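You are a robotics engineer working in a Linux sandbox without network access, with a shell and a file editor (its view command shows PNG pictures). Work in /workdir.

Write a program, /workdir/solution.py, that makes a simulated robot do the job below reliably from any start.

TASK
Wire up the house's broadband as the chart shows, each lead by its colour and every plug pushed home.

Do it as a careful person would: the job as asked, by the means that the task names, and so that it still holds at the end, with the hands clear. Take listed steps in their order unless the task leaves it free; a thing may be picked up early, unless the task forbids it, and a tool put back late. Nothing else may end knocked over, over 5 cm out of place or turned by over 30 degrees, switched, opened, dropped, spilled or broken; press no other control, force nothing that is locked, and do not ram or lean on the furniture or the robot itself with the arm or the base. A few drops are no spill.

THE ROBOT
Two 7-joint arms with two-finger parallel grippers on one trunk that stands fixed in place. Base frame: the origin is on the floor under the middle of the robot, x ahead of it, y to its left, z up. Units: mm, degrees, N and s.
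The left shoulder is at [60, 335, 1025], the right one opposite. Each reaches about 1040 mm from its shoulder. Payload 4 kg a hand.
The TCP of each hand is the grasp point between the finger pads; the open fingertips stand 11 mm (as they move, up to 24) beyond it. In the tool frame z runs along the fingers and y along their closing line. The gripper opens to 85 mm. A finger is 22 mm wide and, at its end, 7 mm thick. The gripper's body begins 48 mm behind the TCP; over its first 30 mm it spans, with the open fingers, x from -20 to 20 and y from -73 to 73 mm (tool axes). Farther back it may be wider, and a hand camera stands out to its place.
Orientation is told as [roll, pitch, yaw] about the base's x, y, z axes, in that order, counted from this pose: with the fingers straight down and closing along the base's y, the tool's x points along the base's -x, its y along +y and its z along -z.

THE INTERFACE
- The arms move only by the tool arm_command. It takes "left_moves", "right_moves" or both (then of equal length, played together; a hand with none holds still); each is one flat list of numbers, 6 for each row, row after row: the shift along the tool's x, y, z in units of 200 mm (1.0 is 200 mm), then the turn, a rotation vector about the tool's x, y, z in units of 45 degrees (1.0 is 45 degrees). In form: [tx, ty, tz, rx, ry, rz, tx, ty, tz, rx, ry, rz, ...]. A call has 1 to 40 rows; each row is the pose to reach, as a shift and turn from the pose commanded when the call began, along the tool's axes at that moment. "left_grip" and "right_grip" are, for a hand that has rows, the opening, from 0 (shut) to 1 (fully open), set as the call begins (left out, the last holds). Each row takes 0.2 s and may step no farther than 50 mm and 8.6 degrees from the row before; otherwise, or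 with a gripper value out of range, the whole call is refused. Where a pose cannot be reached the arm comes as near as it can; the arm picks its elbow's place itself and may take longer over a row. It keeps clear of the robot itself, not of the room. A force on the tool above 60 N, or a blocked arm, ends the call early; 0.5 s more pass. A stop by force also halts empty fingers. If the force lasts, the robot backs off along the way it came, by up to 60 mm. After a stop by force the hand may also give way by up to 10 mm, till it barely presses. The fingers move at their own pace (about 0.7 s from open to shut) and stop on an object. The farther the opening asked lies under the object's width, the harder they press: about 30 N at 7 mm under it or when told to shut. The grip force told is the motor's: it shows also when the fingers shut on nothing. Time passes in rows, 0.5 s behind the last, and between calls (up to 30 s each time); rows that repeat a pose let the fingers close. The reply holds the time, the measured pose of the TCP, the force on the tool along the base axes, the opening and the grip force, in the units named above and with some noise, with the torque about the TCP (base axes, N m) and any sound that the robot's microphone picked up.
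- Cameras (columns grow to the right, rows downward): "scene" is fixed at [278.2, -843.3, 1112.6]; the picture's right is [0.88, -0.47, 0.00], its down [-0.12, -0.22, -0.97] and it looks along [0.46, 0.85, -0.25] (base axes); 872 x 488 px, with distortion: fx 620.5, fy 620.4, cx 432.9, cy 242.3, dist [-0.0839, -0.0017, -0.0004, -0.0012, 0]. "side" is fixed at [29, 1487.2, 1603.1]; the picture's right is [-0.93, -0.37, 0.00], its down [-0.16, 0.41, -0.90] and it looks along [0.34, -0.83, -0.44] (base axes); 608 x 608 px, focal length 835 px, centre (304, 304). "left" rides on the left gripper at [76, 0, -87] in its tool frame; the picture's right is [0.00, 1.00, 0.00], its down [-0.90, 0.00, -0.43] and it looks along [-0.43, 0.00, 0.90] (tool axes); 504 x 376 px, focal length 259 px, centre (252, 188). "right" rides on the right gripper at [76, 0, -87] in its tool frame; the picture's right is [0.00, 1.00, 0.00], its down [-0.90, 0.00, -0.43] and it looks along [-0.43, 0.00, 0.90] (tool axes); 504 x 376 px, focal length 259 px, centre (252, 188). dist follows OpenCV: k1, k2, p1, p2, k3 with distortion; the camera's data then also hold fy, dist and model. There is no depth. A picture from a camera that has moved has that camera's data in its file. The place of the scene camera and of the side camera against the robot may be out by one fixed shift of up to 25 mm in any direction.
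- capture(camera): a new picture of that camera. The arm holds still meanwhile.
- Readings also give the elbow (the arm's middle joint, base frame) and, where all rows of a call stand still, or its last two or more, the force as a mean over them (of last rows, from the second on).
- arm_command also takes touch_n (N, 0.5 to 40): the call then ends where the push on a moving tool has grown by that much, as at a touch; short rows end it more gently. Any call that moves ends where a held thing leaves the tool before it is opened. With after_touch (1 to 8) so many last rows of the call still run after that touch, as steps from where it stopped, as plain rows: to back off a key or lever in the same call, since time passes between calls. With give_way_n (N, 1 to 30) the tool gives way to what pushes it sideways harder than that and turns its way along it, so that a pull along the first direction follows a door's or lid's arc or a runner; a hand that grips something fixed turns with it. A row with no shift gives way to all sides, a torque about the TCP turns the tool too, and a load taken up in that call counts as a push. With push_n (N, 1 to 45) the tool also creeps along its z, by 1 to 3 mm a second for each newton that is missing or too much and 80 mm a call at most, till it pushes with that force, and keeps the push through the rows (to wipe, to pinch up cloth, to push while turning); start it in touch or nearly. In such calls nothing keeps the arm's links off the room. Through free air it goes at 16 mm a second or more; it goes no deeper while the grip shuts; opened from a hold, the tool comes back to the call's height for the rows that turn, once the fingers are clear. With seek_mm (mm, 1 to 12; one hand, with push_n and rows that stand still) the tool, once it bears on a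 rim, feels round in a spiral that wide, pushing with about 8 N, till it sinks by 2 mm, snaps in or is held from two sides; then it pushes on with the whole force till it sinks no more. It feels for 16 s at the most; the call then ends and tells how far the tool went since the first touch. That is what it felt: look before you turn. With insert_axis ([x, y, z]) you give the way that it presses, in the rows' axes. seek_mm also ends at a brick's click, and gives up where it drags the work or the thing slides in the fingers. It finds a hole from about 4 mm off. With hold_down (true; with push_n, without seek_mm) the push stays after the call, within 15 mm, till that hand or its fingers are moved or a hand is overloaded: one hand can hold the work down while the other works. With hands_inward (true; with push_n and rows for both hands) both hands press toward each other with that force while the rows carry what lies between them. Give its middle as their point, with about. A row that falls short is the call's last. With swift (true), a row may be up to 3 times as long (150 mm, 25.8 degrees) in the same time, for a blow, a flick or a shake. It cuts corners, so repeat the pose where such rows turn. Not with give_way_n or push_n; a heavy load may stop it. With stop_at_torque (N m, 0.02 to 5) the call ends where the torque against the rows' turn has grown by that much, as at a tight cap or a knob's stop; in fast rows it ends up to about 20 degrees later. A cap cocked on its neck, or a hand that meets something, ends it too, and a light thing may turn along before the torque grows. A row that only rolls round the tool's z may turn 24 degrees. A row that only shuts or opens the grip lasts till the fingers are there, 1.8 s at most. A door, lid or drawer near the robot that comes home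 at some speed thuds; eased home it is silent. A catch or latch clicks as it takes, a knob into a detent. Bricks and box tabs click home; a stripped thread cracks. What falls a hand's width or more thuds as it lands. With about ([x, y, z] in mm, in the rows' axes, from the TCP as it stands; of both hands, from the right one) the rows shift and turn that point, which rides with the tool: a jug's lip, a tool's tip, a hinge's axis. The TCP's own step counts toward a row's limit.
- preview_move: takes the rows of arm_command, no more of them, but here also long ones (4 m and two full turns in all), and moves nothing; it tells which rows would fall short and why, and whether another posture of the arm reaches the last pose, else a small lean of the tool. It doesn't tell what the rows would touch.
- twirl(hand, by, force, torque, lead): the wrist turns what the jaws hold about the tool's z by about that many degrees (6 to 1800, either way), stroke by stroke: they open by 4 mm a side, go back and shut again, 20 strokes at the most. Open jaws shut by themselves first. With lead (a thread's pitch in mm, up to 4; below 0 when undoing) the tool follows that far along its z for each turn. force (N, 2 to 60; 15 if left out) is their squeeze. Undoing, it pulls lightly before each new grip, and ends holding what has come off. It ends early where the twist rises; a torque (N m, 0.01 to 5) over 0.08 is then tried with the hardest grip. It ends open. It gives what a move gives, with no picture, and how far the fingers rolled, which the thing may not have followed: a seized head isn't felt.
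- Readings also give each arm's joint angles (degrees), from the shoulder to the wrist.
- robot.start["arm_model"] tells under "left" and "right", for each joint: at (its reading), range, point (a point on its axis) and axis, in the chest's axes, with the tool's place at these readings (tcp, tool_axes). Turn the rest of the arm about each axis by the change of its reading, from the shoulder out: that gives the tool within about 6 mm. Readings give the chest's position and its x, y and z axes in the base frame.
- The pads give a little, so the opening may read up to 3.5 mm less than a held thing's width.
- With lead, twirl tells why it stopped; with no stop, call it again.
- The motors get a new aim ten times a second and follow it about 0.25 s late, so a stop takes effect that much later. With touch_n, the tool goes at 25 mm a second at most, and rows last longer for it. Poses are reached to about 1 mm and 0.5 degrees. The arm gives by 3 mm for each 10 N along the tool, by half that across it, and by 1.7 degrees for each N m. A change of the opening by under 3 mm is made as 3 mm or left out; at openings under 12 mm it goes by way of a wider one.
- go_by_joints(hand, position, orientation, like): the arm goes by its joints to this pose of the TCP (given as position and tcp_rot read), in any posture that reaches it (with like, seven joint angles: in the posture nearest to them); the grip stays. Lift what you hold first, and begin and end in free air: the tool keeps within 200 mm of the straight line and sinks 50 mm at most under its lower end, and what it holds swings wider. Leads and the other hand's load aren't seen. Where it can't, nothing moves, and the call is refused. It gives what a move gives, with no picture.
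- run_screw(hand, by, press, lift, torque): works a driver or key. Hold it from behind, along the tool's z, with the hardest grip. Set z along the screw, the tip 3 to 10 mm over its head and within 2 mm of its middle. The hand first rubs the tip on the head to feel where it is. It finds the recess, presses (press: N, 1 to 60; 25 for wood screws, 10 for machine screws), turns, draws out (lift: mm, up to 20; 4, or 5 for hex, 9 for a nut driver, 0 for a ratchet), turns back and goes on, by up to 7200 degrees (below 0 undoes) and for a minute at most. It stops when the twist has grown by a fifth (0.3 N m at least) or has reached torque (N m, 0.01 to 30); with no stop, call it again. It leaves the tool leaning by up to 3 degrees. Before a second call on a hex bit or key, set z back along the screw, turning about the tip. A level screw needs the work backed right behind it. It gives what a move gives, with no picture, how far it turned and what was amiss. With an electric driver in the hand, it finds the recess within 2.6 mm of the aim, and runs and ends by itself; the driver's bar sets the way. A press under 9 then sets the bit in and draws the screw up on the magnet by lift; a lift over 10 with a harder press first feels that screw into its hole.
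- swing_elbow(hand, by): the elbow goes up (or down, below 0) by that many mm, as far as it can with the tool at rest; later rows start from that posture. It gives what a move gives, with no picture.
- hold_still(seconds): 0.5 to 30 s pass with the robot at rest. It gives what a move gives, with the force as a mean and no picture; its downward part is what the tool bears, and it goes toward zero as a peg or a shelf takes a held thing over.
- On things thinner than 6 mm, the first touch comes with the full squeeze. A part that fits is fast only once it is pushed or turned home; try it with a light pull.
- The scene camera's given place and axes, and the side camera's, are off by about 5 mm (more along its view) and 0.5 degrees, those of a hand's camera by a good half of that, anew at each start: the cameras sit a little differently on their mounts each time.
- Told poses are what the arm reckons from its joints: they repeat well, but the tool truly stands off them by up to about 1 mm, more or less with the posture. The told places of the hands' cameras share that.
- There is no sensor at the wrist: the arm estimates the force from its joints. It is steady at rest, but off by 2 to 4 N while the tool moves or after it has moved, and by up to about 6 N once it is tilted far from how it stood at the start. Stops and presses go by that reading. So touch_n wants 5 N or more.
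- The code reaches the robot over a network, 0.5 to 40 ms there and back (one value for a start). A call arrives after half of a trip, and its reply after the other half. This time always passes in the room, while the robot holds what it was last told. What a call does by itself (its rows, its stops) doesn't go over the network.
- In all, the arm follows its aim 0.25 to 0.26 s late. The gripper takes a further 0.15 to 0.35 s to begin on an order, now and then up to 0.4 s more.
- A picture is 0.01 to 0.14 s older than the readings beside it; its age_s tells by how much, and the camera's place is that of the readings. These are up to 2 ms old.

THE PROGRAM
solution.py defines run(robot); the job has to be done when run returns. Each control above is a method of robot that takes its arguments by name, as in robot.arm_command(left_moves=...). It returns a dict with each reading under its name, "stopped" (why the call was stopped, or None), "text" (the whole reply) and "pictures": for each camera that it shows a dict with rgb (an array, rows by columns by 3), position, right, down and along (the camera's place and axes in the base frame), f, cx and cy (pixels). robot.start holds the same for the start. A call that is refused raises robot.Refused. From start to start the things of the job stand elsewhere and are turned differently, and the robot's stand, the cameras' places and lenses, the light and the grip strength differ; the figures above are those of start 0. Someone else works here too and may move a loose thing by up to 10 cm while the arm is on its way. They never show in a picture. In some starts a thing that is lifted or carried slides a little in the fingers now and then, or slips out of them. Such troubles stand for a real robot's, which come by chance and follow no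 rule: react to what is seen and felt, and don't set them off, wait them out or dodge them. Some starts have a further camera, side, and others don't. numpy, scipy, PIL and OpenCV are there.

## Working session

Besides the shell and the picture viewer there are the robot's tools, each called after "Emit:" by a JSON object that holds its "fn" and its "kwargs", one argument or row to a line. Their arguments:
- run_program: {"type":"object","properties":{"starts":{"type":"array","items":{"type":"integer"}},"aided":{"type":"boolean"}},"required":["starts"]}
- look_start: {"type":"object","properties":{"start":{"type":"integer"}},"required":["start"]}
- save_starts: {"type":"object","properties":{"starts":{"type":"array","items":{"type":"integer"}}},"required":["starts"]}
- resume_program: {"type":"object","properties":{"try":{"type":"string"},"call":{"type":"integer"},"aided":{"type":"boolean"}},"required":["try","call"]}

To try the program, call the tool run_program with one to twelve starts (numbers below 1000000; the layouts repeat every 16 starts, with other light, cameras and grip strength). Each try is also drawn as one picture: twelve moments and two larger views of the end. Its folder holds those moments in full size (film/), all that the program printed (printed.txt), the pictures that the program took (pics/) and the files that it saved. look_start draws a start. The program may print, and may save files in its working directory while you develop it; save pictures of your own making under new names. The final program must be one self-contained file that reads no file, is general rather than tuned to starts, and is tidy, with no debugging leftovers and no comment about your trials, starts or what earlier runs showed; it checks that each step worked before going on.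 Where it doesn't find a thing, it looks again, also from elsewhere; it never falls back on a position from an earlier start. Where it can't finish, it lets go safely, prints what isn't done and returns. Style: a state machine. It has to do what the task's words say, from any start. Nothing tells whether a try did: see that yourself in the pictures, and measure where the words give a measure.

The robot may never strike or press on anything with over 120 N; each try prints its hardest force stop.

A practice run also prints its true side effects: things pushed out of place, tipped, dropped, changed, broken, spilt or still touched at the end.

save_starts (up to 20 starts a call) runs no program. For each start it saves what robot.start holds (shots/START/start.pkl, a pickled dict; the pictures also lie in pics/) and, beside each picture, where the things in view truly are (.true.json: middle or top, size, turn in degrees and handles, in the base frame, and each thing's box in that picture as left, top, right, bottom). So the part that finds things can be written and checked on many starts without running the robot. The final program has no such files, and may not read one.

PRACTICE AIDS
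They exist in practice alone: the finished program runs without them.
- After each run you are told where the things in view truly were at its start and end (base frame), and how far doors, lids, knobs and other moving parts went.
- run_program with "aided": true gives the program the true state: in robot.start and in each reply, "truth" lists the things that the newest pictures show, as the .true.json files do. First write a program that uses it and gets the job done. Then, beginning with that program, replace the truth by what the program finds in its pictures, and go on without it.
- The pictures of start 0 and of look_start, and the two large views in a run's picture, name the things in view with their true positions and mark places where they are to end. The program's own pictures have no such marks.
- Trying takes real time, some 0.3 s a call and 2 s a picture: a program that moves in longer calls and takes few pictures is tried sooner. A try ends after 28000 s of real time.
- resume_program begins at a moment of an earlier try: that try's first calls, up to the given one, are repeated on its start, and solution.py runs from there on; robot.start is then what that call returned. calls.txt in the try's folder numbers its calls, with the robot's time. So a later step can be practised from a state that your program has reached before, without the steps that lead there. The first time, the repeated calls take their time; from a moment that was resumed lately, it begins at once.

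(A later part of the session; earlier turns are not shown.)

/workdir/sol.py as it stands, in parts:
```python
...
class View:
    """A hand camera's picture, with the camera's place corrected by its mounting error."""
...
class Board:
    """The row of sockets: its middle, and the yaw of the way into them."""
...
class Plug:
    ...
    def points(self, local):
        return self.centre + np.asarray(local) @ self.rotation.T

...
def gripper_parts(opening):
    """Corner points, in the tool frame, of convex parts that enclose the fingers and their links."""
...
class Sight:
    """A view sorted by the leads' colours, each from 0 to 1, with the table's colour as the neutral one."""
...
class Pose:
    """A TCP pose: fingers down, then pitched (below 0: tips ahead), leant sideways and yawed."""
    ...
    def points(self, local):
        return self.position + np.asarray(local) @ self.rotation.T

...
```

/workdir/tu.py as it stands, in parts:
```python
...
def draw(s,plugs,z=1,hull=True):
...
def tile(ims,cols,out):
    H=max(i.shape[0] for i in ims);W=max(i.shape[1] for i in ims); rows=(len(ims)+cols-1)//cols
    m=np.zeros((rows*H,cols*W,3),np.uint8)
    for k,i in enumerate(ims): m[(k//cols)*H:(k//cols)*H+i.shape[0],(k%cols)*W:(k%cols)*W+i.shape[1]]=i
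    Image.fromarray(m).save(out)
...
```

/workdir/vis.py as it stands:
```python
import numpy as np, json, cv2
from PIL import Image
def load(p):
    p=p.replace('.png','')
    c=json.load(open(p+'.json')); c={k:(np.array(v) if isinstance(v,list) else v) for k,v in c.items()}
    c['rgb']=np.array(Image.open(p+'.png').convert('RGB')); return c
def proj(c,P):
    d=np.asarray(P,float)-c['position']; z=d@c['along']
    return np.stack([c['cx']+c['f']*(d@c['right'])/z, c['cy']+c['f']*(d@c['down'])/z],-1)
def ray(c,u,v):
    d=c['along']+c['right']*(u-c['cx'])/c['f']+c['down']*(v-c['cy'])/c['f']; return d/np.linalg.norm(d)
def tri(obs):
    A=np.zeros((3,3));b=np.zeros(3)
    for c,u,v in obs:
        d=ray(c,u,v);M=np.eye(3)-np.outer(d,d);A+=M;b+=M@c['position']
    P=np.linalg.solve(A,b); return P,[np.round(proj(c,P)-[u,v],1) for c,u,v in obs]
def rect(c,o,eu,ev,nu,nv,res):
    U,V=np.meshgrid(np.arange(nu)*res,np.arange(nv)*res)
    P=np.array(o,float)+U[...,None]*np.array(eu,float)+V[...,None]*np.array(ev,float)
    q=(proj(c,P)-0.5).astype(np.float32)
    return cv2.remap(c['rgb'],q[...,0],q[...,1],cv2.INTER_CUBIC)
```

```bash
cd /workdir && cat src/p2_board.py src/p3_plugs.py
```

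```text
@dataclass
class Board:
    """The row of sockets: its middle, and the yaw of the way into them."""
    middle: np.ndarray
    yaw: float

    @property
    def inward(self):
        return heading(self.yaw)

    @property
    def left(self):
        return heading(self.yaw + 90)

    @property
    def table(self):
        return self.middle[2] - SOCKET_HEIGHT

    def socket(self, index):
        return self.middle + np.multiply.outer(SOCKET_OFFSETS[index], self.left)

    def place(self, depth, offset, height):
        """The point so far behind the boxes' face, left of their middle and above the table."""
        return self.middle + depth * self.inward + offset * self.left + (height - SOCKET_HEIGHT) * UP

    def local(self, points):
        """The reverse of place."""
        return (np.asarray(points) - self.middle) @ turn(0, 0, self.yaw) + SOCKET_HEIGHT * UP


def match_socket(view, grey, board, index, reach):
    """Match quality and pixel of a socket's dark hole, sought within reach of its expected place."""
    pitch = 0.25
    down, across = np.arange(-36, 37) * pitch, np.arange(-45, 46) * pitch
    if index in ROUND_SOCKETS:
        frame = np.hypot(down[:, None], across[None]) > 3.6
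    else:
        frame = (abs(down[:, None]) > 5.0) | (abs(across[None]) > 7.0)
    centre = board.socket(index)
    blur = max(0.6, np.linalg.norm(centre - view.position) / view.focal)
    template = cv2.GaussianBlur(frame.astype(np.float32), (0, 0), blur / pitch)
    margin = int(reach / pitch)
    rows, columns = np.arange(-36 - margin, 37 + margin) * pitch, np.arange(-45 - margin, 46 + margin) * pitch
    patch = view.sample(grey, grid(centre, rows, UP, columns, board.left))
    scores = cv2.matchTemplate(patch, template, cv2.TM_CCOEFF_NORMED)
    _, best, _, (column, row) = cv2.minMaxLoc(scores)
    if not (0 < row < 2 * margin and 0 < column < 2 * margin):
        return 0.0, None
    shift = []
    for place, (before, after) in ((row, scores[[row - 1, row + 1], column]),
                                   (column, scores[row, [column - 1, column + 1]])):
        shift.append((place - margin + 0.5 * (after - before) / max(2 * best - before - after, 1e-6)) * pitch)
    return best, view.project(centre + shift[0] * UP + shift[1] * board.left)


def sight_sockets(view, board, reach, quality=0.88):
    """(picture, socket, pixel) for each socket that shows clearly."""
    grey = view.grey()
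    size = np.array(grey.shape[::-1])
    sightings = []
    for index in range(len(SOCKET_OFFSETS)):
        expected = view.project(board.socket(index))
        if np.all(expected > 12) and np.all(expected < size - 12):
            score, pixel = match_socket(view, grey, board, index, reach)
            if score > quality:
                sightings.append((view.picture, index, pixel))
    return sightings


def find_board(view):
    """Search a picture for the row of dark holes; None if it doesn't show."""
    shade = np.log(view.grey() + 8)
    holes = np.clip(cv2.GaussianBlur(shade, (0, 0), 3.5) - cv2.GaussianBlur(shade, (0, 0), 1.3), -0.1, 0.2)
    start = np.array([0.0, 0.0, TABLE_GUESS + SOCKET_HEIGHT])
    depths, offsets = np.arange(500, 900, 1.5), np.arange(-250, 250, 1.5)
    guesses = []
    for yaw in np.arange(-20, 20.1, 0.75):
        left = heading(yaw + 90)
        places = grid(start, depths, heading(yaw), offsets, left)
        total = sum(view.sample(holes, places + offset * left) for offset in SOCKET_OFFSETS)
        peaks = np.argwhere((total == cv2.dilate(total, np.ones((7, 7)))) & (total > 0.7 * total.max()))
        guesses += [(total[row, column], Board(places[row, column], yaw)) for row, column in peaks]
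    guesses.sort(key=lambda guess: -guess[0])
    counted = [(len(sight_sockets(view, board, 5.0, 0.8)), board) for _, board in guesses[:20]]
    count, board = max(counted, key=lambda pair: pair[0], default=(0, None))
    return board if count >= 6 else None


def adjust(sightings, board, mount):
    """The board's pose and the camera's mounting error that best explain the sighted sockets."""
    pictures = list({id(picture): picture for picture, _, _ in sightings}.values())
    seen = [[(index, pixel) for source, index, pixel in sightings if source is picture] for picture in pictures]
    seen = [(np.array([index for index, _ in pairs]), np.array([pixel for _, pixel in pairs])) for pairs in seen]

    def errors(values):
        trial = Board(values[:3], values[3])
        sways = values[10:].reshape(-1, 3)
        parts = [values[4:10] / [3, 3, 6, 0.35, 0.35, 0.35], [(trial.table - TABLE_GUESS) / 3], sways.ravel() / 0.25]
        for picture, (indices, pixels), sway in zip(pictures, seen, sways):
            miss = (View(picture, values[4:10]).project(trial.socket(indices) + sway) - pixels).ravel() / 0.25
            parts.append(miss / (1 + (miss / 3) ** 2) ** 0.25)
        return np.concatenate(parts)

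    values = least_squares(errors, np.r_[board.middle, board.yaw, mount, np.zeros(3 * len(pictures))]).x
    return Board(values[:3], values[3]), values[4:10]


# Plugs, in their own frame: origin in the middle of the body, x toward the tip, z up.
BODY_HALF = np.array([14.0, 8.0, 6.5])
BARREL_RADIUS = 6.5
BOOT_END = -27.0
ROUND_COLOUR = "black"


def ring(x, radius, count=16):
    angles = np.linspace(0, 2 * np.pi, count, endpoint=False)
    return np.stack([np.full(count, x), radius * np.cos(angles), radius * np.sin(angles)], axis=1)


def cuboid(low, high):
    return np.array(list(itertools.product(*zip(low, high))), float)


def plug_parts(colour):
    """Corner points of the convex parts that show in the plug's colour: body, boot, start of the lead."""
    if colour == ROUND_COLOUR:
        body = np.vstack([ring(x * side, radius) for side in (-1, 1)
                          for x, radius in ((BODY_HALF[0], BARREL_RADIUS - 0.8), (BODY_HALF[0] - 0.8, BARREL_RADIUS))])
    else:
        body = np.vstack([cuboid(-half, half) for half in BODY_HALF - 1.0 + np.eye(3)])
    boot = np.vstack([ring(-BODY_HALF[0], 4.4, 10), ring(BOOT_END, 2.8, 10)])
    lead = np.vstack([ring(BOOT_END, 2.3, 8), ring(BOOT_END - 14, 2.3, 8)])
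    return body, boot, lead


@dataclass
class Plug:
    colour: str
    centre: np.ndarray
    yaw: float
    pitch: float = 0.0
    roll: float = 0.0
    quality: float = 0.0

    @property
    def rotation(self):
        return turn(self.roll, self.pitch, self.yaw)

    @property
    def length_to_tip(self):
        return 23.5 if self.colour == ROUND_COLOUR else 26.0

    def points(self, local):
        return self.centre + np.asarray(local) @ self.rotation.T

    def lowest(self):
        return self.points(plug_parts(self.colour)[0])[:, 2].min()


def tip_reach(opening):
    """How far the fingertips stand beyond the TCP: they swing forward as they shut."""
    return 11.0 + 13.0 * (1 - (max(opening - 10.0, 0.0) / 75.0) ** 2)


def gripper_parts(opening):
    """Corner points, in the tool frame, of convex parts that enclose the fingers and their links."""
    tip, gap = tip_reach(opening), opening / 2
    parts = []
    for side in (-1, 1):
        pad = cuboid([-11, gap, tip - 38], [11, gap + 7.5, tip])
        back = np.vstack([cuboid([-9, gap + 6, tip - 12], [9, gap + 9, tip - 12]),
                          cuboid([-14, gap + 2, tip - 44], [14, gap + 22, tip - 36])])
        links = np.vstack([cuboid([-20, gap + 3, tip - 50], [20, gap + 27, tip - 38]),
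                           cuboid([-20, 5, -92], [20, 55 + 0.43 * gap, -60])])
        parts += [part * [1, side, 1] for part in (pad, back, links)]
    return parts + [cuboid([-30, -42, -140], [30, 42, -74])]


def fill_hulls(view, parts, margin=0):
    """The pixels that these convex parts cover."""
    mask = np.zeros(view.rgb.shape[:2], np.uint8)
    for part in parts:
        ahead = part[(part - view.position) @ view.axes[:, 2] > 5]
        if len(ahead) >= 3:
            pixels = np.clip(view.project(ahead), -4000, 4000)
            cv2.fillConvexPoly(mask, cv2.convexHull(np.round(pixels * 8).astype(np.int32)), 1, shift=3)
    return cv2.dilate(mask, np.ones((2 * margin + 1, 2 * margin + 1), np.uint8)) > 0


class Sight:
    """A view sorted by the leads' colours, each from 0 to 1, with the table's colour as the neutral one."""

    def __init__(self, view, board, gripper):
        self.view, self.board = view, board
        self.fingers = fill_hulls(view, gripper, 1)
        self.boxes = fill_hulls(view, [board.place(0, 0, 0) + cuboid(
            [0, -BOX_HALF_LENGTH, 12], [BOX_DEPTH, BOX_HALF_LENGTH, BOX_HEIGHT]) @ turn(0, 0, board.yaw).T], 1)
        image = cv2.GaussianBlur(view.rgb.astype(np.float32), (0, 0), 0.5)
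        rows, columns = np.mgrid[0:image.shape[0]:4, 0:image.shape[1]:4]
        depth, offset, _ = np.moveaxis(board.local(view.at_height(np.dstack([columns, rows]), board.table)), -1, 0)
        free = ~(self.fingers | self.boxes)[rows, columns]
        table = free & (depth > -170) & (abs(offset) < 560) & (depth < np.where(abs(offset) < 290, -10, 300))
        neutral = np.median(image[rows, columns][table if table.sum() > 200 else free], axis=0)
        red, green, blue = np.moveaxis(image / neutral, -1, 0)
        self.colours = {
            "green": step((green - red) / (green + 0.06), 0.1, 0.48) * step(green - blue, -0.04, 0.03),
            "blue": step((blue - red) / (blue + 0.06), 0.18, 0.6) * step(blue - green, 0.03, 0.12),
            "yellow": step((green - blue) / (green + 0.06), 0.26, 0.56) * step(red - green, -0.12, -0.03),
        }
        coloured = cv2.dilate(sum(self.colours.values()), np.ones((3, 3)))
        self.colours["black"] = step((red + green + blue) / 3, 0.56, 0.34) * step(coloured, 0.8, 0.4)

    def telling(self, colour):
        """Pixels that can tell whether a plug of that colour is there."""
        others = sum(mask for name, mask in self.colours.items() if name != colour and name != ROUND_COLOUR)
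        hidden = self.fingers | (others > 0.5)
        return ~(hidden | self.boxes) if colour == ROUND_COLOUR else ~hidden

    def from_above(self, colour, xs, ys, height):
        hidden = cv2.dilate((self.fingers | self.boxes).astype(np.uint8), np.ones((7, 7), np.uint8))
        mask = self.colours[colour] * (1 - hidden)
        return self.view.sample(mask.astype(np.float32), grid([0, 0, self.board.table + height], xs, [1, 0, 0], ys, [0, 1, 0]))


def distance_outside(pixels, corners):
    """Signed distance of pixels from the convex hull of the corners; negative inside."""
    hull = corners[cv2.convexHull(corners.astype(np.float32), returnPoints=False)[:, 0]]
    edges = np.roll(hull, -1, axis=0) - hull
    normals = edges[:, ::-1] * [1, -1] / np.maximum(np.linalg.norm(edges, axis=1, keepdims=True), 1e-9)
    return (pixels @ normals.T - (hull * normals).sum(axis=1)).max(axis=1)


def fit_plug(sights, plug, prior, rounds=((7.0, 1.5), (3.5, 0.4))):
    """Move the plug until its outline matches the pictures.

    prior(plug) gives what else is known, as errors in standard deviations.
    Each round is the margin looked at around the plug, and the softness of its outline, in mm.
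    """
    parts = plug_parts(plug.colour)

    def as_plug(values):
        return Plug(plug.colour, values[:3], *values[3:])

    def cover(trial, view, pixels, soft):
        outside = np.min([distance_outside(pixels, view.project(trial.points(part))) for part in parts], axis=0)
        return 0.5 - 0.5 * np.tanh(outside / soft)

    values = np.r_[plug.centre, plug.yaw, plug.pitch, plug.roll]
    for margin, softness in rounds:
        patches = []
        for sight in sights:
            scale = sight.view.focal / np.linalg.norm(values[:3] - sight.view.position)
            near = fill_hulls(sight.view, [as_plug(values).points(np.vstack(parts[:2]))], int(margin * scale) + 1)
            rows, columns = np.nonzero(near & sight.telling(plug.colour))
            keep = (rows + columns) % (2 if len(rows) > 2500 else 1) == 0
            soft = max(softness * scale, 0.9)
            mask = cv2.GaussianBlur(sight.colours[plug.colour], (0, 0), max(0.8 * soft - 0.5, 0.3))
            if len(rows) > 30:
                patches.append((sight.view, np.stack([columns, rows], axis=1)[keep].astype(float),
                                mask[rows, columns][keep], soft))
        if not patches:
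            return Plug(plug.colour, plug.centre, plug.yaw)

        def errors(trial_values):
            trial = as_plug(trial_values)
            misses = [cover(trial, view, pixels, soft) - seen for view, pixels, seen, soft in patches]
            return np.concatenate(misses + [np.asarray(prior(trial), float)])

        start = values
        values = start + least_squares(lambda change: errors(start + change - 100), np.full(6, 100.0),
                                       diff_step=5e-4, x_scale=[1, 1, 1, 3, 3, 6], ftol=2e-3, max_nfev=15).x - 100
    result = as_plug(values)
    pairs = [(cover(result, view, pixels, soft), seen) for view, pixels, seen, soft in patches]
    result.quality = min(np.minimum(*pair).sum() / max(np.maximum(*pair).sum(), 1.0) for pair in pairs)
    return result


def lying(table, give=1.0):
    """Prior for a plug that rests on the table, or a little over it on another lead."""
    def prior(plug):
        lift = plug.lowest() - table
        roll = plug.roll if plug.colour == ROUND_COLOUR else wrap(plug.roll, 90)
        return [lift / (give if lift > 0 else 0.5), plug.pitch / (3 * give), roll / (8 * give)]
    return prior


def plug_templates(pitch):
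    """Top views of a plug at each yaw: positive on body and lead, negative beside and ahead of them."""
    x, y = np.meshgrid(*[np.arange(-42, 42.1, pitch)] * 2, indexing="ij")
    for yaw in range(0, 360, 10):
        along, across, _ = np.moveaxis(np.dstack([x, y, 0 * x]) @ turn(0, 0, yaw), -1, 0)
        across = abs(across)
        zones = ((0.75, (abs(along) < 12) & (across < 5.5)),
                 (0.25, (along > -38) & (along < -14) & (across < 2)),
                 (-0.35, (along > 22) & (along < 34) & (across < 9)),
                 (-0.35, (along > -38) & (along < -22) & (across > 6) & (across < 12)),
                 (-0.35, (abs(along) < 14) & (across > 13) & (across < 19)))
        yield yaw, sum(weight * zone / zone.sum() for weight, zone in zones).astype(np.float32)


def find_plugs(sight, colour, low, high):
    """The plugs of that colour that lie within these (x, y) bounds, the clearest first."""
    pitch = 1.5
    xs, ys = np.arange(low[0] - 45, high[0] + 45, pitch), np.arange(low[1] - 45, high[1] + 45, pitch)
    top = sight.from_above(colour, xs, ys, 7.0)
    yaws, templates = zip(*plug_templates(pitch))
    scores = np.stack([cv2.filter2D(top, -1, template, borderType=cv2.BORDER_CONSTANT) for template in templates])
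    best = scores.max(axis=0)
    best[:30], best[-30:], best[:, :30], best[:, -30:] = 0, 0, 0, 0
    peaks = np.argwhere((best == cv2.dilate(best, np.ones((17, 17)))) & (best > 0.5))
    table, plugs = sight.board.table, []
    for row, column in sorted(peaks, key=lambda peak: -best[tuple(peak)])[:5]:
        guess = Plug(colour, np.array([xs[row], ys[column], table + BODY_HALF[2]]), yaws[scores[:, row, column].argmax()])
        depth, offset, _ = sight.board.local(guess.centre)
        if depth > 0 and abs(offset) < BOX_HALF_LENGTH:
            continue
        plug = fit_plug([sight], guess, lying(table))
        if plug.quality > 0.55 and all(np.linalg.norm(plug.centre - other.centre) > 12 for other in plugs):
            plugs.append(plug)
    return sorted(plugs, key=lambda plug: -plug.quality)
```

```bash
cd /workdir && cat src/p4_hand.py src/dev.py src/exp1.py; cat tu.py mont.py
```

```text
FULL_OPENING = 85.0
CAMERA_IN_TOOL = np.array([76.0, 0.0, -87.0])
# Elbow out and wrist flipped: the hand can then yaw both ways without meeting a joint's end.
WORKING_POSTURE = [-68, 46, -97, 110, -116, -63, -47]


class Setback(Exception):
    """A step didn't work; the message says what was seen or felt."""


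@dataclass
class Pose:
    """A TCP pose: fingers down, then pitched (below 0: tips ahead), leant sideways and yawed."""
    position: np.ndarray
    yaw: float
    pitch: float
    lean: float = 0.0

    @property
    def angles(self):
        return np.array([self.yaw, self.lean, self.pitch])

    @property
    def rotation(self):
        return Rotation.from_euler("ZXY", self.angles, degrees=True).as_matrix() @ FINGERS_DOWN

    def points(self, local):
        return self.position + np.asarray(local) @ self.rotation.T

    def shifted(self, shift):
        return Pose(self.position + shift, self.yaw, self.pitch, self.lean)

    def toward(self, other, share):
        yaw, lean, pitch = self.angles + share * (other.angles - self.angles)
        return Pose(self.position + share * (other.position - self.position), yaw, pitch, lean)


def placing(local, target, yaw, pitch, lean=0.0):
    """The pose that brings a point of the tool frame to the target."""
    pose = Pose(np.zeros(3), yaw, pitch, lean)
    return pose.shifted(target - pose.points(local))


def looking(target, distance, yaw, pitch, lean=0.0):
    """The pose whose camera has the target at that distance, well clear of the fingers."""
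    return placing(CAMERA_IN_TOOL + distance * np.array([-0.3, 0.0, 0.954]), target, yaw, pitch, lean)


class Hand:
    """One arm with its gripper and camera, and the board as this arm reckons its place."""

    def __init__(self, robot, name):
        self.robot, self.name = robot, name
        self.side = 1 if name == "left" else -1
        self.reply = robot.start
        self.mount = np.zeros(6)
        self.board = None
        self.sightings = []
        model = robot.start["arm_model"][name]
        shoulder, elbow, wrist = np.array(model["point"])[[1, 3, 5]]
        self.shoulder = shoulder + robot.start["chest position"]
        self.arm_length = np.linalg.norm(elbow - shoulder) + np.linalg.norm(wrist - elbow)
        self.hand_length = np.linalg.norm(model["tcp"] - wrist)

    def reading(self, what):
        return np.array(self.reply[f"{self.name}_{what}"], float)

    @property
    def opening(self):
        return float(self.reading("grip_width"))

    @property
    def pose(self):
        yaw, lean, pitch = Rotation.from_matrix(turn(*self.reading("tcp_rot"))).as_euler("ZXY", degrees=True)
        return Pose(self.reading("position"), self.within_turn(yaw), pitch, lean)

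    def within_turn(self, yaw):
        """The same yaw, counted the way round that this wrist can go."""
        middle = -20.0 * self.side
        return middle + wrap(yaw - middle)

    def reaches(self, pose):
        wrist = pose.points([0, 0, -self.hand_length])
        return np.linalg.norm(wrist - self.shoulder) < self.arm_length - 14

    def command(self, rows, opening=None, **options):
        """Play rows of (shift, rotation vector) in the tool's axes."""
        options[f"{self.name}_moves"] = (np.asarray(rows) / [200, 200, 200, 45, 45, 45]).ravel().tolist()
        if opening is not None:
            options[f"{self.name}_grip"] = float(opening / FULL_OPENING)
        self.reply = self.robot.arm_command(**options)

    def move(self, *poses, stride=40.0, swing=7.5, within=6.0, **options):
        """Go through the poses, stride mm and swing degrees a row at the most."""
        path = [self.pose]
        for pose in poses:
            start = path[-1]
            count = int(np.ceil(max(np.linalg.norm(pose.position - start.position) / stride,
                                    np.linalg.norm(pose.angles - start.angles) / swing, 1)))
            path += [start.toward(pose, row / count) for row in range(1, count + 1)]
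        path = path[1:]
        while path:
            here = self.pose
            count = min(40, sum(1 for _ in itertools.takewhile(lambda pose: abs(pose.yaw - here.yaw) < 140, path)))
            rows, path = path[:count], path[count:]
            self.command([np.r_[(pose.position - here.position) @ here.rotation,
                                Rotation.from_matrix(here.rotation.T @ pose.rotation).as_rotvec(degrees=True)]
                          for pose in rows], **options)
            miss = np.linalg.norm(self.pose.position - rows[-1].position)
            if miss > within or np.abs(self.pose.angles - rows[-1].angles).max() > 3:
                raise Setback(f"the {self.name} hand ended {miss:.0f} mm off its aim ({self.reply['stopped']})")

    def settle(self, pose):
        """Take out what a longer move has left over."""
        for _ in range(2):
            here = self.pose
            if np.linalg.norm(here.position - pose.position) > 0.35 or np.abs(here.angles - pose.angles).max() > 0.5:
                self.move(pose, stride=10)

    def nudge(self, shift, rows=1, **options):
        """Shift the commanded pose, whatever load the hand bears."""
        local = np.asarray(shift) @ self.pose.rotation
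        self.command([np.r_[local * row / rows, 0, 0, 0] for row in range(1, rows + 1)], **options)

    def grip(self, opening):
        self.command(np.zeros((2, 6)), opening)

    def take_posture(self):
        for x, y, z in ((520, 400, 1020), (560, 420, 1100), (480, 460, 1080), (600, 360, 1160), (440, 400, 1140)) * 2:
            position = np.array([x, y * self.side, z], float)
            try:
                self.reply = self.robot.go_by_joints(hand=self.name, position=position.tolist(),
                                                     orientation=[0, -15, 0], like=WORKING_POSTURE)
            except self.robot.Refused:
                self.move(Pose(position, self.pose.yaw, self.pose.pitch), within=200)
                continue
            if np.abs(self.reading("joint angles") - WORKING_POSTURE).max() < 50:
                return
        raise Setback(f"the {self.name} arm found no way into its working posture")

    def view(self):
        return View(self.robot.capture(camera=self.name)["pictures"][self.name], self.mount)

    def sight(self):
        pose = self.pose
        return Sight(self.view(), self.board, [pose.points(part) for part in gripper_parts(self.opening)])

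    def learn_board(self, view, reach):
        """Refine the board's pose and the camera's mount by this view; tells how many sockets showed."""
        seen = sight_sockets(view, self.board, reach)
        if seen:
            self.sightings += seen
            self.board, self.mount = adjust(self.sightings, self.board, self.mount)
        return len(seen)


# ---------------- development logging ----------------
import pickle, time as _time, traceback
np.set_printoptions(suppress=True, precision=1, linewidth=200)
_LOG = open("log.txt", "w"); _S = []; _T = {}
def log(*a):
    print(*a, file=_LOG, flush=True)
_cmd = Hand.command
def _command(self, rows, opening=None, **options):
    _cmd(self, rows, opening, **options)
    _T["n"] = _T.get("n", 0) + 1
    r = self.reply; p = self.pose
    heard = [l for l in r["text"].split("\n") if l.startswith(("heard", "the "))]
    log(f"   [{r['time_s']}] {self.name[0]} n{len(rows)} {p.position} y{p.yaw:.1f} p{p.pitch:.1f} l{p.lean:.1f} F{self.reading('force')} w{self.opening}",
        options or "", (r["stopped"] or "")[:90], heard or "")
Hand.command = _command
_view = Hand.view
def _v(self):
    r = self.robot.capture(camera=self.name); v = View(r["pictures"][self.name], self.mount)
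    _T["truth"] = r.get("truth")
    _S.append(dict(pic={k: x for k, x in v.picture.items()}, mount=self.mount.copy(), hand=self.name, pose=(self.pose.position, *self.pose.angles), w=self.opening,
                   board=self.board and (self.board.middle, self.board.yaw), truth=r.get("truth"), state=_T.get("state"), fits=[]))
    v.dev = len(_S) - 1
    log(f"   pic#{v.dev} ({r.get('taken')})")
    return v
Hand.view = _v
_fit = fit_plug
def fit_plug(sights, plug, prior, *a, **k):
    q = _fit(sights, plug, prior, *a, **k)
    for s in sights: _S[s.view.dev]["fits"].append((q.colour, q.centre, q.yaw, q.pitch, q.roll, q.quality))
    T = [t for t in (_T.get("truth") or []) if t["name"] == q.colour + " plug"]
    t = min(T, key=lambda t: np.linalg.norm(t["centre"] - q.centre)) if T else None
    log(f"      fit{[s.view.dev for s in sights]} {q.colour} {q.centre} y{q.yaw:.1f} p{q.pitch:.1f} r{q.roll:.1f} q{q.quality:.2f}",
        t and f"| true {t['centre']} y{wrap(t['yaw'] + 90):.0f} t{t['tilt']} h{t['foot_top_z'][1] - t['foot_top_z'][0]:.0f}")
    return q
def dump():
    for s in _S:
        if "rgb" in s["pic"] and not isinstance(s["pic"]["rgb"], bytes):
            s["pic"] = dict(s["pic"], rgb=cv2.imencode(".png", s["pic"]["rgb"])[1].tobytes())
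    pickle.dump(_S, open("sights.pkl", "wb"))
if "Job" in globals():
    def _wrap(name):
        f = getattr(Job, name)
        def g(self):
            _T["state"] = name; log(f"STATE {name}", self.errand if name in ("inspect",) else "")
            try:
                return f(self)
            except Setback as e:
                log("SETBACK", e); raise
        g.__name__ = name
        setattr(Job, name, g)
    for _n in Job.STATES: _wrap(_n)
    _run = run
    def run(robot):
        t = _time.time()
        try: _run(robot)
        except Exception: log(traceback.format_exc()); raise
        finally: dump(); log("real", _time.time() - t)
def run(robot):
    for name in ("right","left"):
        h=Hand(robot,name); h.take_posture(); s=h.side
        h.move(Pose(np.array([560,60*s,950.]),0,-25)); v=h.view(); h.board=find_board(v); h.learn_board(v,5)
        for off,d,yaw,pitch,lean in ((120,190,-35,-20,0),(40,170,0,-45,0),(20,190,35,-20,0),(100,200,0,-5,20*s),(140,190,0,-25,-20*s)):
            h.move(looking(h.board.place(0,off*s,48),d,yaw*s,pitch,lean)); n=h.learn_board(h.view(),7)
            log(n,h.board.middle,round(h.board.yaw,2),h.mount[:3],(h.mount[3:]*10))
        if name=="right":
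            h.move(Pose(np.array([600,-20,960.]),0,-55)); h.view()
        h.move(Pose(np.array([520,400*s,1020.]),0,-15)); S=h.sight()
        col="green" if s<0 else "black"
        p=min(find_plugs(S,col,(490,min(0,s*700)),(980,max(0,s*700)))[:2],key=lambda p:-abs(p.centre[1]))
        pitch=-20 if p.centre[0]<800 else -33
        yaw=h.within_turn(p.yaw)
        h.move(looking(p.centre,200,yaw+25*s,pitch),opening=36); S1=h.sight(); p=fit_plug([S1],p,lying(h.board.table))
        def gp(p):
            t=p.points([1,0,0]); t[2]=h.board.table+1+11*np.sin(np.radians(-pitch))
            return placing([0,0,24],t,h.within_turn(p.yaw),pitch)
        h.move(gp(p).shifted(45*UP)); S2=h.sight(); p=fit_plug([S1,S2],p,lying(h.board.table,3))
        h.move(gp(p).shifted(8*UP),stride=20); h.settle(gp(p)); h.sight()
        h.grip(0); S3=h.sight(); p=fit_plug([S3],p,lying(h.board.table))
        h.move(gp(p).shifted(40*UP),stride=15); p.centre=p.centre+40*UP; S3=h.sight(); fit_plug([S3],p,lambda q:[q.roll/3])
        h.move(gp(p).shifted(0*UP),stride=15); h.grip(36)
        h.nudge(-6*UP,rows=6,touch_n=6); log("table",h.pose.points([[11,0,tip_reach(h.opening)],[-11,0,tip_reach(h.opening)]]))
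        h.move(h.pose.shifted(100*UP)); h.move(Pose(np.array([520,400*s,1020.]),0,-15),opening=85)
    dump()
from sol import *
import vis,glob,json,time
from PIL import Image
np.set_printoptions(suppress=True,precision=1,linewidth=170)
def tool_of(c):
    M=np.stack([c['right'],c['down'],c['along']],1)
    a=np.radians(25.45); Mt=np.array([[0,1,0],[-np.cos(a),0,-np.sin(a)],[-np.sin(a),0,np.cos(a)]]).T
    R=M@Mt.T; return c['position']-R@[76.3,0,-86.5],R
def sight_of(c,b,mount,w=85):
    p,R=tool_of(c); return Sight(View(c,mount),b,[p+q@R.T for q in gripper_parts(w)])
def draw(s,plugs,z=1,hull=True):
    im=cv2.resize(s.view.rgb,None,fx=z,fy=z,interpolation=cv2.INTER_CUBIC)
    if hull:
        for m in (s.fingers,s.boxes):
            cs,_=cv2.findContours(cv2.resize(m.astype(np.uint8),None,fx=z,fy=z,interpolation=cv2.INTER_NEAREST),cv2.RETR_LIST,cv2.CHAIN_APPROX_NONE); cv2.drawContours(im,cs,-1,(0,255,255),1)
    for p in plugs:
        for part in plug_parts(p.colour)[:2]:
            q=(s.view.project(p.points(part))+.5)*z-.5
            cv2.polylines(im,[cv2.convexHull(np.round(q*8).astype(np.int32))],True,(255,0,0),1,cv2.LINE_AA,3)
    return im
def tile(ims,cols,out):
    H=max(i.shape[0] for i in ims);W=max(i.shape[1] for i in ims); rows=(len(ims)+cols-1)//cols
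    m=np.zeros((rows*H,cols*W,3),np.uint8)
    for k,i in enumerate(ims): m[(k//cols)*H:(k//cols)*H+i.shape[0],(k%cols)*W:(k%cols)*W+i.shape[1]]=i
    Image.fromarray(m).save(out)
def truth(s):
    th={}
    for f in glob.glob(f'shots/{s}/pics/*.true.json'):
        for t in json.load(open(f))['things']: th[(t['name'],tuple(t['centre']))]=t
    return list(th.values())
import sys
from PIL import Image, ImageDraw
def mont(files,out,cols=3,scale=1.0,crop=None):
    ims=[]
    for f in files:
        i=Image.open(f).convert('RGB')
        if crop: i=i.crop(crop)
        if scale!=1: i=i.resize((int(i.size[0]*scale),int(i.size[1]*scale)),Image.LANCZOS)
        ImageDraw.Draw(i).text((3,3),f.split('/')[-1],fill=(255,0,0)); ims.append(i)
    W=max(i.size[0] for i in ims);H=max(i.size[1] for i in ims)
    rows=(len(ims)+cols-1)//cols
    m=Image.new('RGB',(cols*W,rows*H))
    for k,i in enumerate(ims): m.paste(i,((k%cols)*W,(k//cols)*H))
    m.save(out)
if __name__=='__main__':
    crop=None
    a=sys.argv[1:]
    if a[0].startswith('crop='): crop=tuple(map(int,a[0][5:].split(','))); a=a[1:]
    mont(a[3:],a[0],int(a[1]),float(a[2]),crop)
```

```bash
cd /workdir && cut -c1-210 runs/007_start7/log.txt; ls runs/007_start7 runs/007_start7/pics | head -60
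```

```text
   [14.1] r n9 [559.8 -59.8 949.6] y-0.2 p-25.1 l0.1 F[ 1.  -0.9  0.1] w85.2   
   pic#0 ()
   [18.0] r n5 [ 669.9 -129.1  883.1] y35.2 p-20.1 l0.0 F[-0.2 -0.7  1.5] w85.2   
   pic#1 ()
7 [679.9  -0.5 787.9] 0.06 [-0.5 -0.  -1.2] [ 1.  -0.9 -0.6]
   [20.4] r n6 [643.9 -39.8 858.4] y0.0 p-45.1 l-0.4 F[ 1.5 -0.7 -0.1] w85.2   
   pic#2 ()
5 [679.7  -0.4 786.6] -0.07 [ 0.1 -1.2 -0.6] [ 1.  -1.9  0.5]
   [22.2] r n6 [668.3 -11.9 882.2] y-35.2 p-19.8 l0.0 F[ 0.9 -0.5  0.5] w85.2   
   pic#3 ()
6 [679.4   0.6 787.9] -0.02 [ 1.1  0.3 -1.4] [ 1.8 -1.6  0.3]
   [24.0] r n6 [685.9 -64.3 886. ] y0.1 p-4.8 l-20.0 F[0.5 0.1 1.3] w85.2   
   pic#4 ()
5 [679.4   0.6 787.8] -0.03 [ 1.2  0.1 -1.4] [ 1.7 -1.8  0.3]
   [26.2] r n6 [ 657.6 -171.2  876.3] y0.3 p-25.3 l20.1 F[0.6 0.3 0.1] w85.2   
   pic#5 ()
6 [679.4   0.6 788. ] -0.03 [ 1.3  0.2 -1.4] [ 1.7 -2.1  0.1]
   [28.7] r n5 [600.5 -20.3 958.3] y0.2 p-54.9 l-0.2 F[ 1.8 -0.2 -0.3] w85.2   
   pic#6 ()
   [32.0] r n10 [ 518.4 -399.8 1018.8] y-0.2 p-15.3 l0.3 F[-0.1  0.6  0.1] w85.2   
   pic#7 ()
      fit[7] green [ 689.1 -400.8  746.8] y3.8 p0.5 r-2.1 q0.85 | true [690.0, -401.0, 746.0] y5 t90 h13
      fit[7] green [ 684.  -342.8  747.1] y5.0 p0.7 r4.3 q0.87 | true [685.0, -343.0, 746.0] y5 t90 h13
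   [34.1] r n6 [ 670.1 -392.4  849.7] y-21.0 p-19.7 l-0.3 F[0.  0.2 0.1] w36.5   
   pic#8 ()
      fit[8] green [ 687.7 -400.9  747.7] y2.7 p0.6 r-12.6 q0.94 | true [690.0, -401.0, 746.0] y5 t90 h13
   [35.6] r n4 [ 680.  -401.9  812.3] y2.6 p-20.3 l0.2 F[0.1 0.2 0.2] w36.5   
   pic#9 ()
      fit[8, 9] green [ 688.3 -401.2  746.5] y3.4 p-0.2 r-5.0 q0.92 | true [690.0, -401.0, 746.0] y5 t90 h13
   [36.6] r n2 [ 680.9 -401.3  775. ] y3.4 p-19.8 l0.1 F[0.4 0.8 1.3] w36.5   
   [37.4] r n1 [ 681.1 -401.7  767.8] y3.5 p-20.0 l-0.3 F[ 0.8 -0.3  1.1] w36.5   
   [38.1] r n1 [ 681.3 -402.1  766.9] y3.5 p-19.9 l0.2 F[ 0.5 -0.4  1.3] w36.5   
   pic#10 ()
   [39.6] r n2 [ 681.3 -402.2  766.9] y3.5 p-19.9 l0.2 F[ 0.3 -0.4  1.3] w16.0   
   pic#11 ()
      fit[11] green [ 688.  -400.6  746.4] y5.6 p0.9 r-0.1 q0.79 | true [690.0, -402.0, 747.0] y3 t90 h13
   [40.8] r n3 [ 680.5 -401.4  807.6] y5.2 p-20.1 l-0.2 F[-0.5  1.   0. ] w16.0   
   pic#12 ()
      fit[12] green [ 694.4 -401.1  782.6] y4.2 p-4.4 r1.7 q0.80 | true [689.0, -401.0, 788.0] y5 t90 h13
   [42.7] r n3 [ 681.2 -401.9  767.4] y5.8 p-20.1 l-0.2 F[-1.4  0.   1.4] w16.0   
   [44.0] r n2 [ 681.1 -401.2  767.4] y5.8 p-20.0 l0.1 F[-0.7 -0.1  1.1] w36.0   
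   [46.3] r n6 [ 680.5 -401.3  765.1] y5.8 p-20.0 l0.1 F[0.1 0.8 1.1] w36.0 {'touch_n': 6} stopped in row 6 (right hand): the force on the tool changed by as much as was asked; the  
table [[ 677.8 -401.5  740.3]
 [ 698.4 -399.4  747.8]]
   [47.5] r n3 [ 680.7 -401.5  864.7] y5.9 p-20.0 l0.2 F[0.3 0.  0.2] w36.0   
   [49.4] r n6 [ 520.3 -399.6 1020.2] y-0.1 p-15.2 l-0.0 F[-0.1  0.4  0. ] w85.2   
   [64.5] l n9 [561.   60.7 949.7] y0.2 p-25.2 l0.1 F[-1.1  1.   2.1] w85.2   
   pic#13 ()
   [68.3] l n5 [671.2 126.7 882.1] y-35.5 p-19.9 l-0.2 F[1.3 2.  1.6] w85.2   
   pic#14 ()
7 [680.   -0.  788.6] -0.02 [ 0.5 -1.6 -4. ] [-1.   0.1  1. ]
   [70.5] l n6 [645.9  40.5 859.5] y0.3 p-45.3 l0.2 F[0.5 3.9 4.8] w85.2   
   pic#15 ()
5 [680.1   0.2 787.2] -0.16 [ 0.8 -2.3 -3. ] [-0.8 -0.4  1.9]
   [72.4] l n6 [667.9  11.4 882.7] y35.1 p-19.8 l-0.1 F[-1.5  1.2  1.6] w85.2   
   pic#16 ()
6 [679.6  -0.5 788. ] -0.19 [ 0.3 -1.4 -3.6] [ 0.2 -1.   1.9]
   [74.9] l n6 [687.1  63.9 886.3] y-0.1 p-4.9 l20.0 F[-1.3  1.4  2.6] w85.2   
   pic#17 ()
5 [679.5  -0.3 787.7] -0.19 [ 0.4 -1.6 -3.6] [ 0.3 -0.8  1.9]
   [77.1] l n6 [657.  171.8 875.2] y-0.1 p-25.2 l-19.9 F[ 3.3  2.2 -0.6] w85.2   
   pic#18 ()
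6 [679.5  -0.4 787.4] -0.11 [ 0.1 -1.8 -3.4] [ 0.4 -0.4  1.4]
   [79.3] l n8 [ 520.2  400.  1020.4] y-0.0 p-14.9 l-0.4 F[1.7 2.6 1.8] w85.2   
   pic#19 ()
      fit[19] black [645.3 315.4 745.9] y17.1 p0.2 r-0.3 q0.81 | true [643.0, 315.0, 746.0] y17 t90 h13
      fit[19] black [627.1 370.2 745.9] y17.0 p0.4 r-2.6 q0.81 | true [626.0, 370.0, 746.0] y17 t90 h13
      fit[19] black [762.9 281.9 745.8] y4.9 p0.0 r2.0 q0.60 | true [643.0, 315.0, 746.0] y17 t90 h13
      fit[19] black [743.4 280.6 745.8] y180.6 p0.1 r3.0 q0.58 | true [643.0, 315.0, 746.0] y17 t90 h13
   [82.2] l n6 [611.9 357.6 848.5] y41.7 p-20.4 l0.5 F[0.4 0.3 2.7] w36.8   
   pic#20 ()
      fit[20] black [627.3 369.2 746.1] y17.1 p-1.2 r4.1 q0.91 | true [626.0, 370.0, 746.0] y17 t90 h13
   [84.3] l n4 [620.5 367.4 811.4] y17.3 p-19.7 l-0.1 F[1.3 0.9 1.2] w36.8   
   pic#21 ()
      fit[20, 21] black [627.  369.6 745.7] y17.1 p-3.2 r8.2 q0.90 | true [626.0, 370.0, 746.0] y17 t90 h13
   [85.3] l n2 [619.5 366.4 774.9] y17.4 p-20.2 l-0.1 F[-0.6  1.   3.8] w36.8   
   [86.2] l n1 [620.4 367.9 766.8] y16.9 p-20.1 l-0.1 F[-0.7  2.6  3.1] w36.8   
   [86.9] l n1 [620.8 367.4 766.9] y17.2 p-19.8 l-0.2 F[-0.9  2.7  2.9] w36.8   
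   pic#22 ()
   [88.5] l n2 [620.5 368.2 766.6] y17.1 p-19.8 l-0.2 F[-0.2  3.3  1.5] w12.8   
   pic#23 ()
      fit[23] black [618.  368.6 749.4] y17.3 p-8.8 r-2.9 q0.86 | true [626.0, 371.0, 747.0] y17 t90 h13
   [89.6] l n3 [610.9 366.  806.7] y17.2 p-19.8 l0.3 F[-0.3  1.6 -0.2] w12.8   
   pic#24 ()
      fit[24] black [619.4 369.3 784.2] y16.4 p-2.1 r-0.2 q0.96 | true [616.0, 369.0, 787.0] y17 t90 h13
   [90.8] l n3 [611.9 366.  766.5] y17.7 p-20.3 l-0.1 F[-0.5  1.6  2.7] w12.8   
   [92.2] l n2 [611.9 365.8 766.5] y17.7 p-20.3 l-0.1 F[-0.6  0.8  2.1] w36.5   
   [93.9] l n6 [611.3 365.8 765.4] y17.6 p-20.3 l-0.1 F[-1.3  1.4  3. ] w36.5 {'touch_n': 6} stopped in row 6 (left hand): the force on the tool changed by as much as was asked; the c 
table [[608.9 365.  740.6]
 [628.5 371.2 748.2]]
   [95.0] l n3 [611.5 366.3 865.5] y17.7 p-20.3 l-0.1 F[0.6 0.7 1.8] w36.5   
   [96.5] l n5 [ 519.8  400.1 1020.1] y-0.1 p-15.2 l0.2 F[0.9 2.5 2.4] w85.2   
runs/007_start7:
calls.txt
film
film.png
log.txt
pics
printed.txt
sights.pkl
solution.py

runs/007_start7/pics:
000_left.json
000_left.png
000_right.json
000_right.png
000_scene.json
000_scene.png
000_side.json
000_side.png
004_right.json
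004_right.png
007_right.json
007_right.png
009_right.json
009_right.png
011_right.json
011_right.png
014_right.json
014_right.png
016_right.json
016_right.png
018_right.json
018_right.png
021_right.json
021_right.png
023_right.json
023_right.png
025_right.json
025_right.png
030_right.json
030_right.png
032_right.json
032_right.png
034_right.json
034_right.png
045_left.json
045_left.png
048_left.json
048_left.png
050_left.json
050_left.png
052_left.json
052_left.png
055_left.json
055_left.png
057_left.json
057_left.png
059_left.json
059_left.png
062_left.json
```

```bash
cd /workdir && for s in 2 6 12; do echo == $s; grep -v "pic#" runs/007_start$s/log.txt | cut -c1-170 | grep -E "^[0-9]|table|fit\[[0-9]+(, [0-9]+)?\]" | tail -22; tail -2 runs/007_start$s/log.txt | cut -c1-200; done
```

```text
== 2
7 [679.9 -99.3 787.1] -0.06 [-1.3  2.   2.7] [-2.2 -1.9 -0.1]
5 [680.1 -99.5 786.8] 0.02 [-1.9  2.   3. ] [-2.  -1.3 -0.6]
6 [679.9 -99.  787.4] -0.02 [-1.2  2.5  2.6] [-2.  -1.6 -0.3]
5 [679.9 -98.9 787.5] -0.03 [-1.1  2.6  2.6] [-2.  -1.7 -0.3]
6 [679.9 -99.1 787.5] 0.04 [-1.5  2.6  2.6] [-1.7 -1.  -0.8]
      fit[7] green [ 710.7 -442.8  747. ] y1.7 p0.8 r-7.5 q0.85 | true [712.0, -443.0, 746.0] y3 t90 h13
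      fit[7] green [ 712.9 -500.8  747.1] y0.9 p0.9 r-8.7 q0.84 | true [714.0, -501.0, 746.0] y2 t90 h13
      fit[8] green [ 712.8 -500.7  747.1] y1.4 p0.5 r-11.7 q0.94 | true [714.0, -501.0, 746.0] y2 t90 h13
      fit[8, 9] green [ 713.6 -501.2  745.7] y1.8 p-0.0 r-4.2 q0.91 | true [714.0, -501.0, 746.0] y2 t90 h13
      fit[11] green [ 713.1 -500.5  745.9] y3.3 p0.5 r-0.4 q0.81 | true [714.0, -501.0, 747.0] y2 t90 h13
      fit[12] green [ 721.4 -499.7  779.7] y1.4 p-8.2 r1.3 q0.80 | true [714.0, -500.0, 787.0] y3 t90 h13
table [[ 703.1 -501.4  740.5]
8 [679.1 -99.1 787.4] -0.07 [1.6 1.3 0.8] [-1.   1.1  0.2]
5 [679.5 -98.9 786.3] 0.01 [1.4 0.9 1.4] [-0.4  2.  -0.4]
6 [679.3 -99.5 787.2] -0.05 [1.1 1.9 1. ] [ 0.3  1.3 -0.4]
6 [679.3 -99.5 787.2] -0.05 [1.1 1.9 1. ] [ 0.3  1.3 -0.4]
   [77.0] l n6 [672.9 -69.4 882.4] y23.4 p-15.2 l6.2 F[-0.1 -1.8 -1.3] w85.2   
== 6
8 [679.5 -48.8 788. ] -0.2 [-0.9 -0.1 -1.4] [-0.7  1.   2.1]
5 [679.8 -48.9 787.6] -0.09 [-1.4  0.2 -1. ] [-0.2  1.8  1.4]
6 [679.9 -49.2 787.4] -0.04 [-1.8  0.2 -0.8] [0.1 2.1 1.2]
5 [679.9 -49.1 787.7] -0.05 [-1.7  0.4 -1. ] [0.1 2.  1.3]
6 [679.8 -49.1 787.9] -0.05 [-1.7  0.6 -1.1] [0.2 2.  1.3]
      fit[7] green [ 732.  -436.9  747. ] y3.0 p0.6 r-4.4 q0.88 | true [733.0, -437.0, 747.0] y3 t87 h16
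      fit[7] green [ 729.2 -379.6  746.4] y3.6 p0.5 r-0.0 q0.86 | true [730.0, -380.0, 746.0] y4 t90 h13
      fit[8] green [ 732.  -437.   747.5] y2.8 p1.1 r-10.1 q0.94 | true [733.0, -437.0, 747.0] y3 t87 h16
      fit[8, 9] green [ 732.6 -437.4  746.5] y2.9 p0.5 r-4.2 q0.92 | true [733.0, -437.0, 747.0] y3 t87 h16
      fit[11] green [ 730.7 -436.9  748.2] y3.4 p4.4 r-4.8 q0.78 | true [734.0, -438.0, 748.0] y2 t88 h15
      fit[12] green [ 730.6 -436.2  783.5] y3.8 p4.7 r-3.1 q0.78 | true [731.0, -437.0, 785.0] y2 t88 h16
table [[ 720.2 -437.5  740.3]
4 [679.5 -49.4 788.4] 0.23 [-2.1  0.4  5.9] [-2.5 -0.2  0.8]
5 [679.4 -49.3 787.5] -0.04 [-1.4  0.1  6.7] [-2.1 -1.4  2.3]
6 [679.2 -49.  787.2] 0.01 [-1.4 -0.5  6.7] [-2.2 -1.2  2. ]
6 [679.2 -49.  787.2] 0.01 [-1.4 -0.5  6.7] [-2.2 -1.2  2. ]
   [74.4] l n6 [681.8   9.7 884.4] y4.7 p-7.6 l17.0 F[-0.6 -4.   0.5] w85.3   
== 12
3 [680.2 -50.2 786.6] 0.1 [3.3 2.2 4. ] [ 0.4  1.4 -1.4]
5 [680.1 -49.9 787.8] -0.05 [3.9 2.8 3.1] [-0.1  0.5 -0.1]
6 [680.1 -49.6 788. ] -0.1 [4.5 2.8 2.9] [-0.7 -0.1  0. ]
5 [680.1 -49.5 788.1] -0.11 [4.6 2.8 2.9] [-0.9 -0.   0.1]
6 [680.2 -49.4 788. ] -0.13 [4.7 3.  3. ] [-0.  -0.  -0.1]
      fit[7] green [ 704.  -364.4  747.2] y330.7 p0.7 r5.4 q0.86 | true [705.0, -365.0, 746.0] y-31 t90 h13
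      fit[7] green [ 674.1 -414.2  747.4] y330.4 p0.8 r7.3 q0.87 | true [675.0, -415.0, 746.0] y-31 t90 h13
      fit[8] green [ 674.3 -413.9  747.9] y328.0 p0.6 r-14.6 q0.93 | true [675.0, -415.0, 746.0] y-31 t90 h13
      fit[8, 9] green [ 674.8 -414.8  746.4] y328.4 p-0.0 r-6.5 q0.90 | true [675.0, -415.0, 746.0] y-31 t90 h13
      fit[11] green [ 675.3 -413.1  746.5] y329.7 p0.6 r-1.0 q0.79 | true [675.0, -415.0, 747.0] y-32 t90 h13
      fit[12] green [ 682.2 -417.   779.7] y330.3 p-7.7 r-0.7 q0.80 | true [675.0, -413.0, 787.0] y-31 t90 h13
table [[ 666.2 -407.2  740.5]
8 [680.2 -49.3 787.1] 0.16 [ 1.7  0.6 -4. ] [ 0.4 -0.3 -1.6]
5 [680.1 -49.3 787.3] -0.07 [ 2.3  0.7 -3.9] [-0.1 -1.5  0.1]
6 [679.1 -49.7 787.5] -0.06 [ 1.5  0.5 -4.9] [ 0.2 -1.2  0.1]
6 [679.1 -49.7 787.5] -0.06 [ 1.5  0.5 -4.9] [ 0.2 -1.2  0.1]
   [77.5] l n6 [681.5   9.3 885.3] y5.4 p-7.8 l16.8 F[0.6 1.2 1.4] w85.1   
```

```bash
cd /workdir && cat > sv.py <<'EOF'
"""view sights of a run: sv.py run out cols zoom [crop=l,t,r,b] idx..."""
import sys,pickle
from tu import *
def load(run):
    S=pickle.load(open(f'runs/{run}/sights.pkl','rb'))
    for s in S: s['pic']['rgb']=cv2.imdecode(np.frombuffer(s['pic']['rgb'],np.uint8),1)
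    return S
def sight(s,mount=None):
    pose=Pose(s['pose'][0],s['pose'][1],s['pose'][3],s['pose'][2])
    b=Board(*s['board']) if s['board'] else Board(np.array([680,0,788.]),0)
    return Sight(View(s['pic'],s['mount'] if mount is None else mount),b,[pose.points(q) for q in gripper_parts(s['w'])]),pose
if __name__=='__main__':
    a=sys.argv[1:]; run,out,cols,z=a[0],a[1],int(a[2]),float(a[3]); a=a[4:]; crop=None; fits=True
    if a[0].startswith('crop='): crop=list(map(int,a[0][5:].split(','))); a=a[1:]
    if a[0]=='raw': fits=False; a=a[1:]
    S=load(run); ims=[]
    for i in map(int,a):
        s=S[i]; si,_=sight(s)
        im=draw(si,[Plug(*f) for f in s['fits']] if fits else [],z,False)
        if crop: im=im[int(crop[1]*z):int(crop[3]*z),int(crop[0]*z):int(crop[2]*z)]
        im=np.ascontiguousarray(im[::-1,::-1]); cv2.putText(im,f"{i} {s['state'] or ''}",(3,12),0,.45,(255,0,0),1); ims.append(im)
    tile(ims,cols,out)
EOF
python3 sv.py 007_start7 view/a.png 3 3 crop=170,130,334,290 raw 9 10 12 21 22 24; python3 sv.py 007_start7 view/b.png 1 2 raw 6; grep -n "left" runs/007_start6/calls.txt | tail -3 | cut -c1-400;  tail -5 runs/007_start2/printed.txt | cut -c1-300
```

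```text
    h.move(looking(h.board.place(0,off*s,48),d,yaw*s,pitch,lean)); n=h.learn_board(h.view(),7)
    ~~~~~~^^^^^^^^^^^^^^^^^^^^^^^^^^^^^^^^^^^^^^^^^^^^^^^^^^^^^^^
  File "solution.py", line 514, in move
    raise Setback(f"the {self.name} hand ended {miss:.0f} mm off its aim ({self.reply['stopped']})")
<run_path>.Setback: the left hand ended 37 mm off its aim (None)
```

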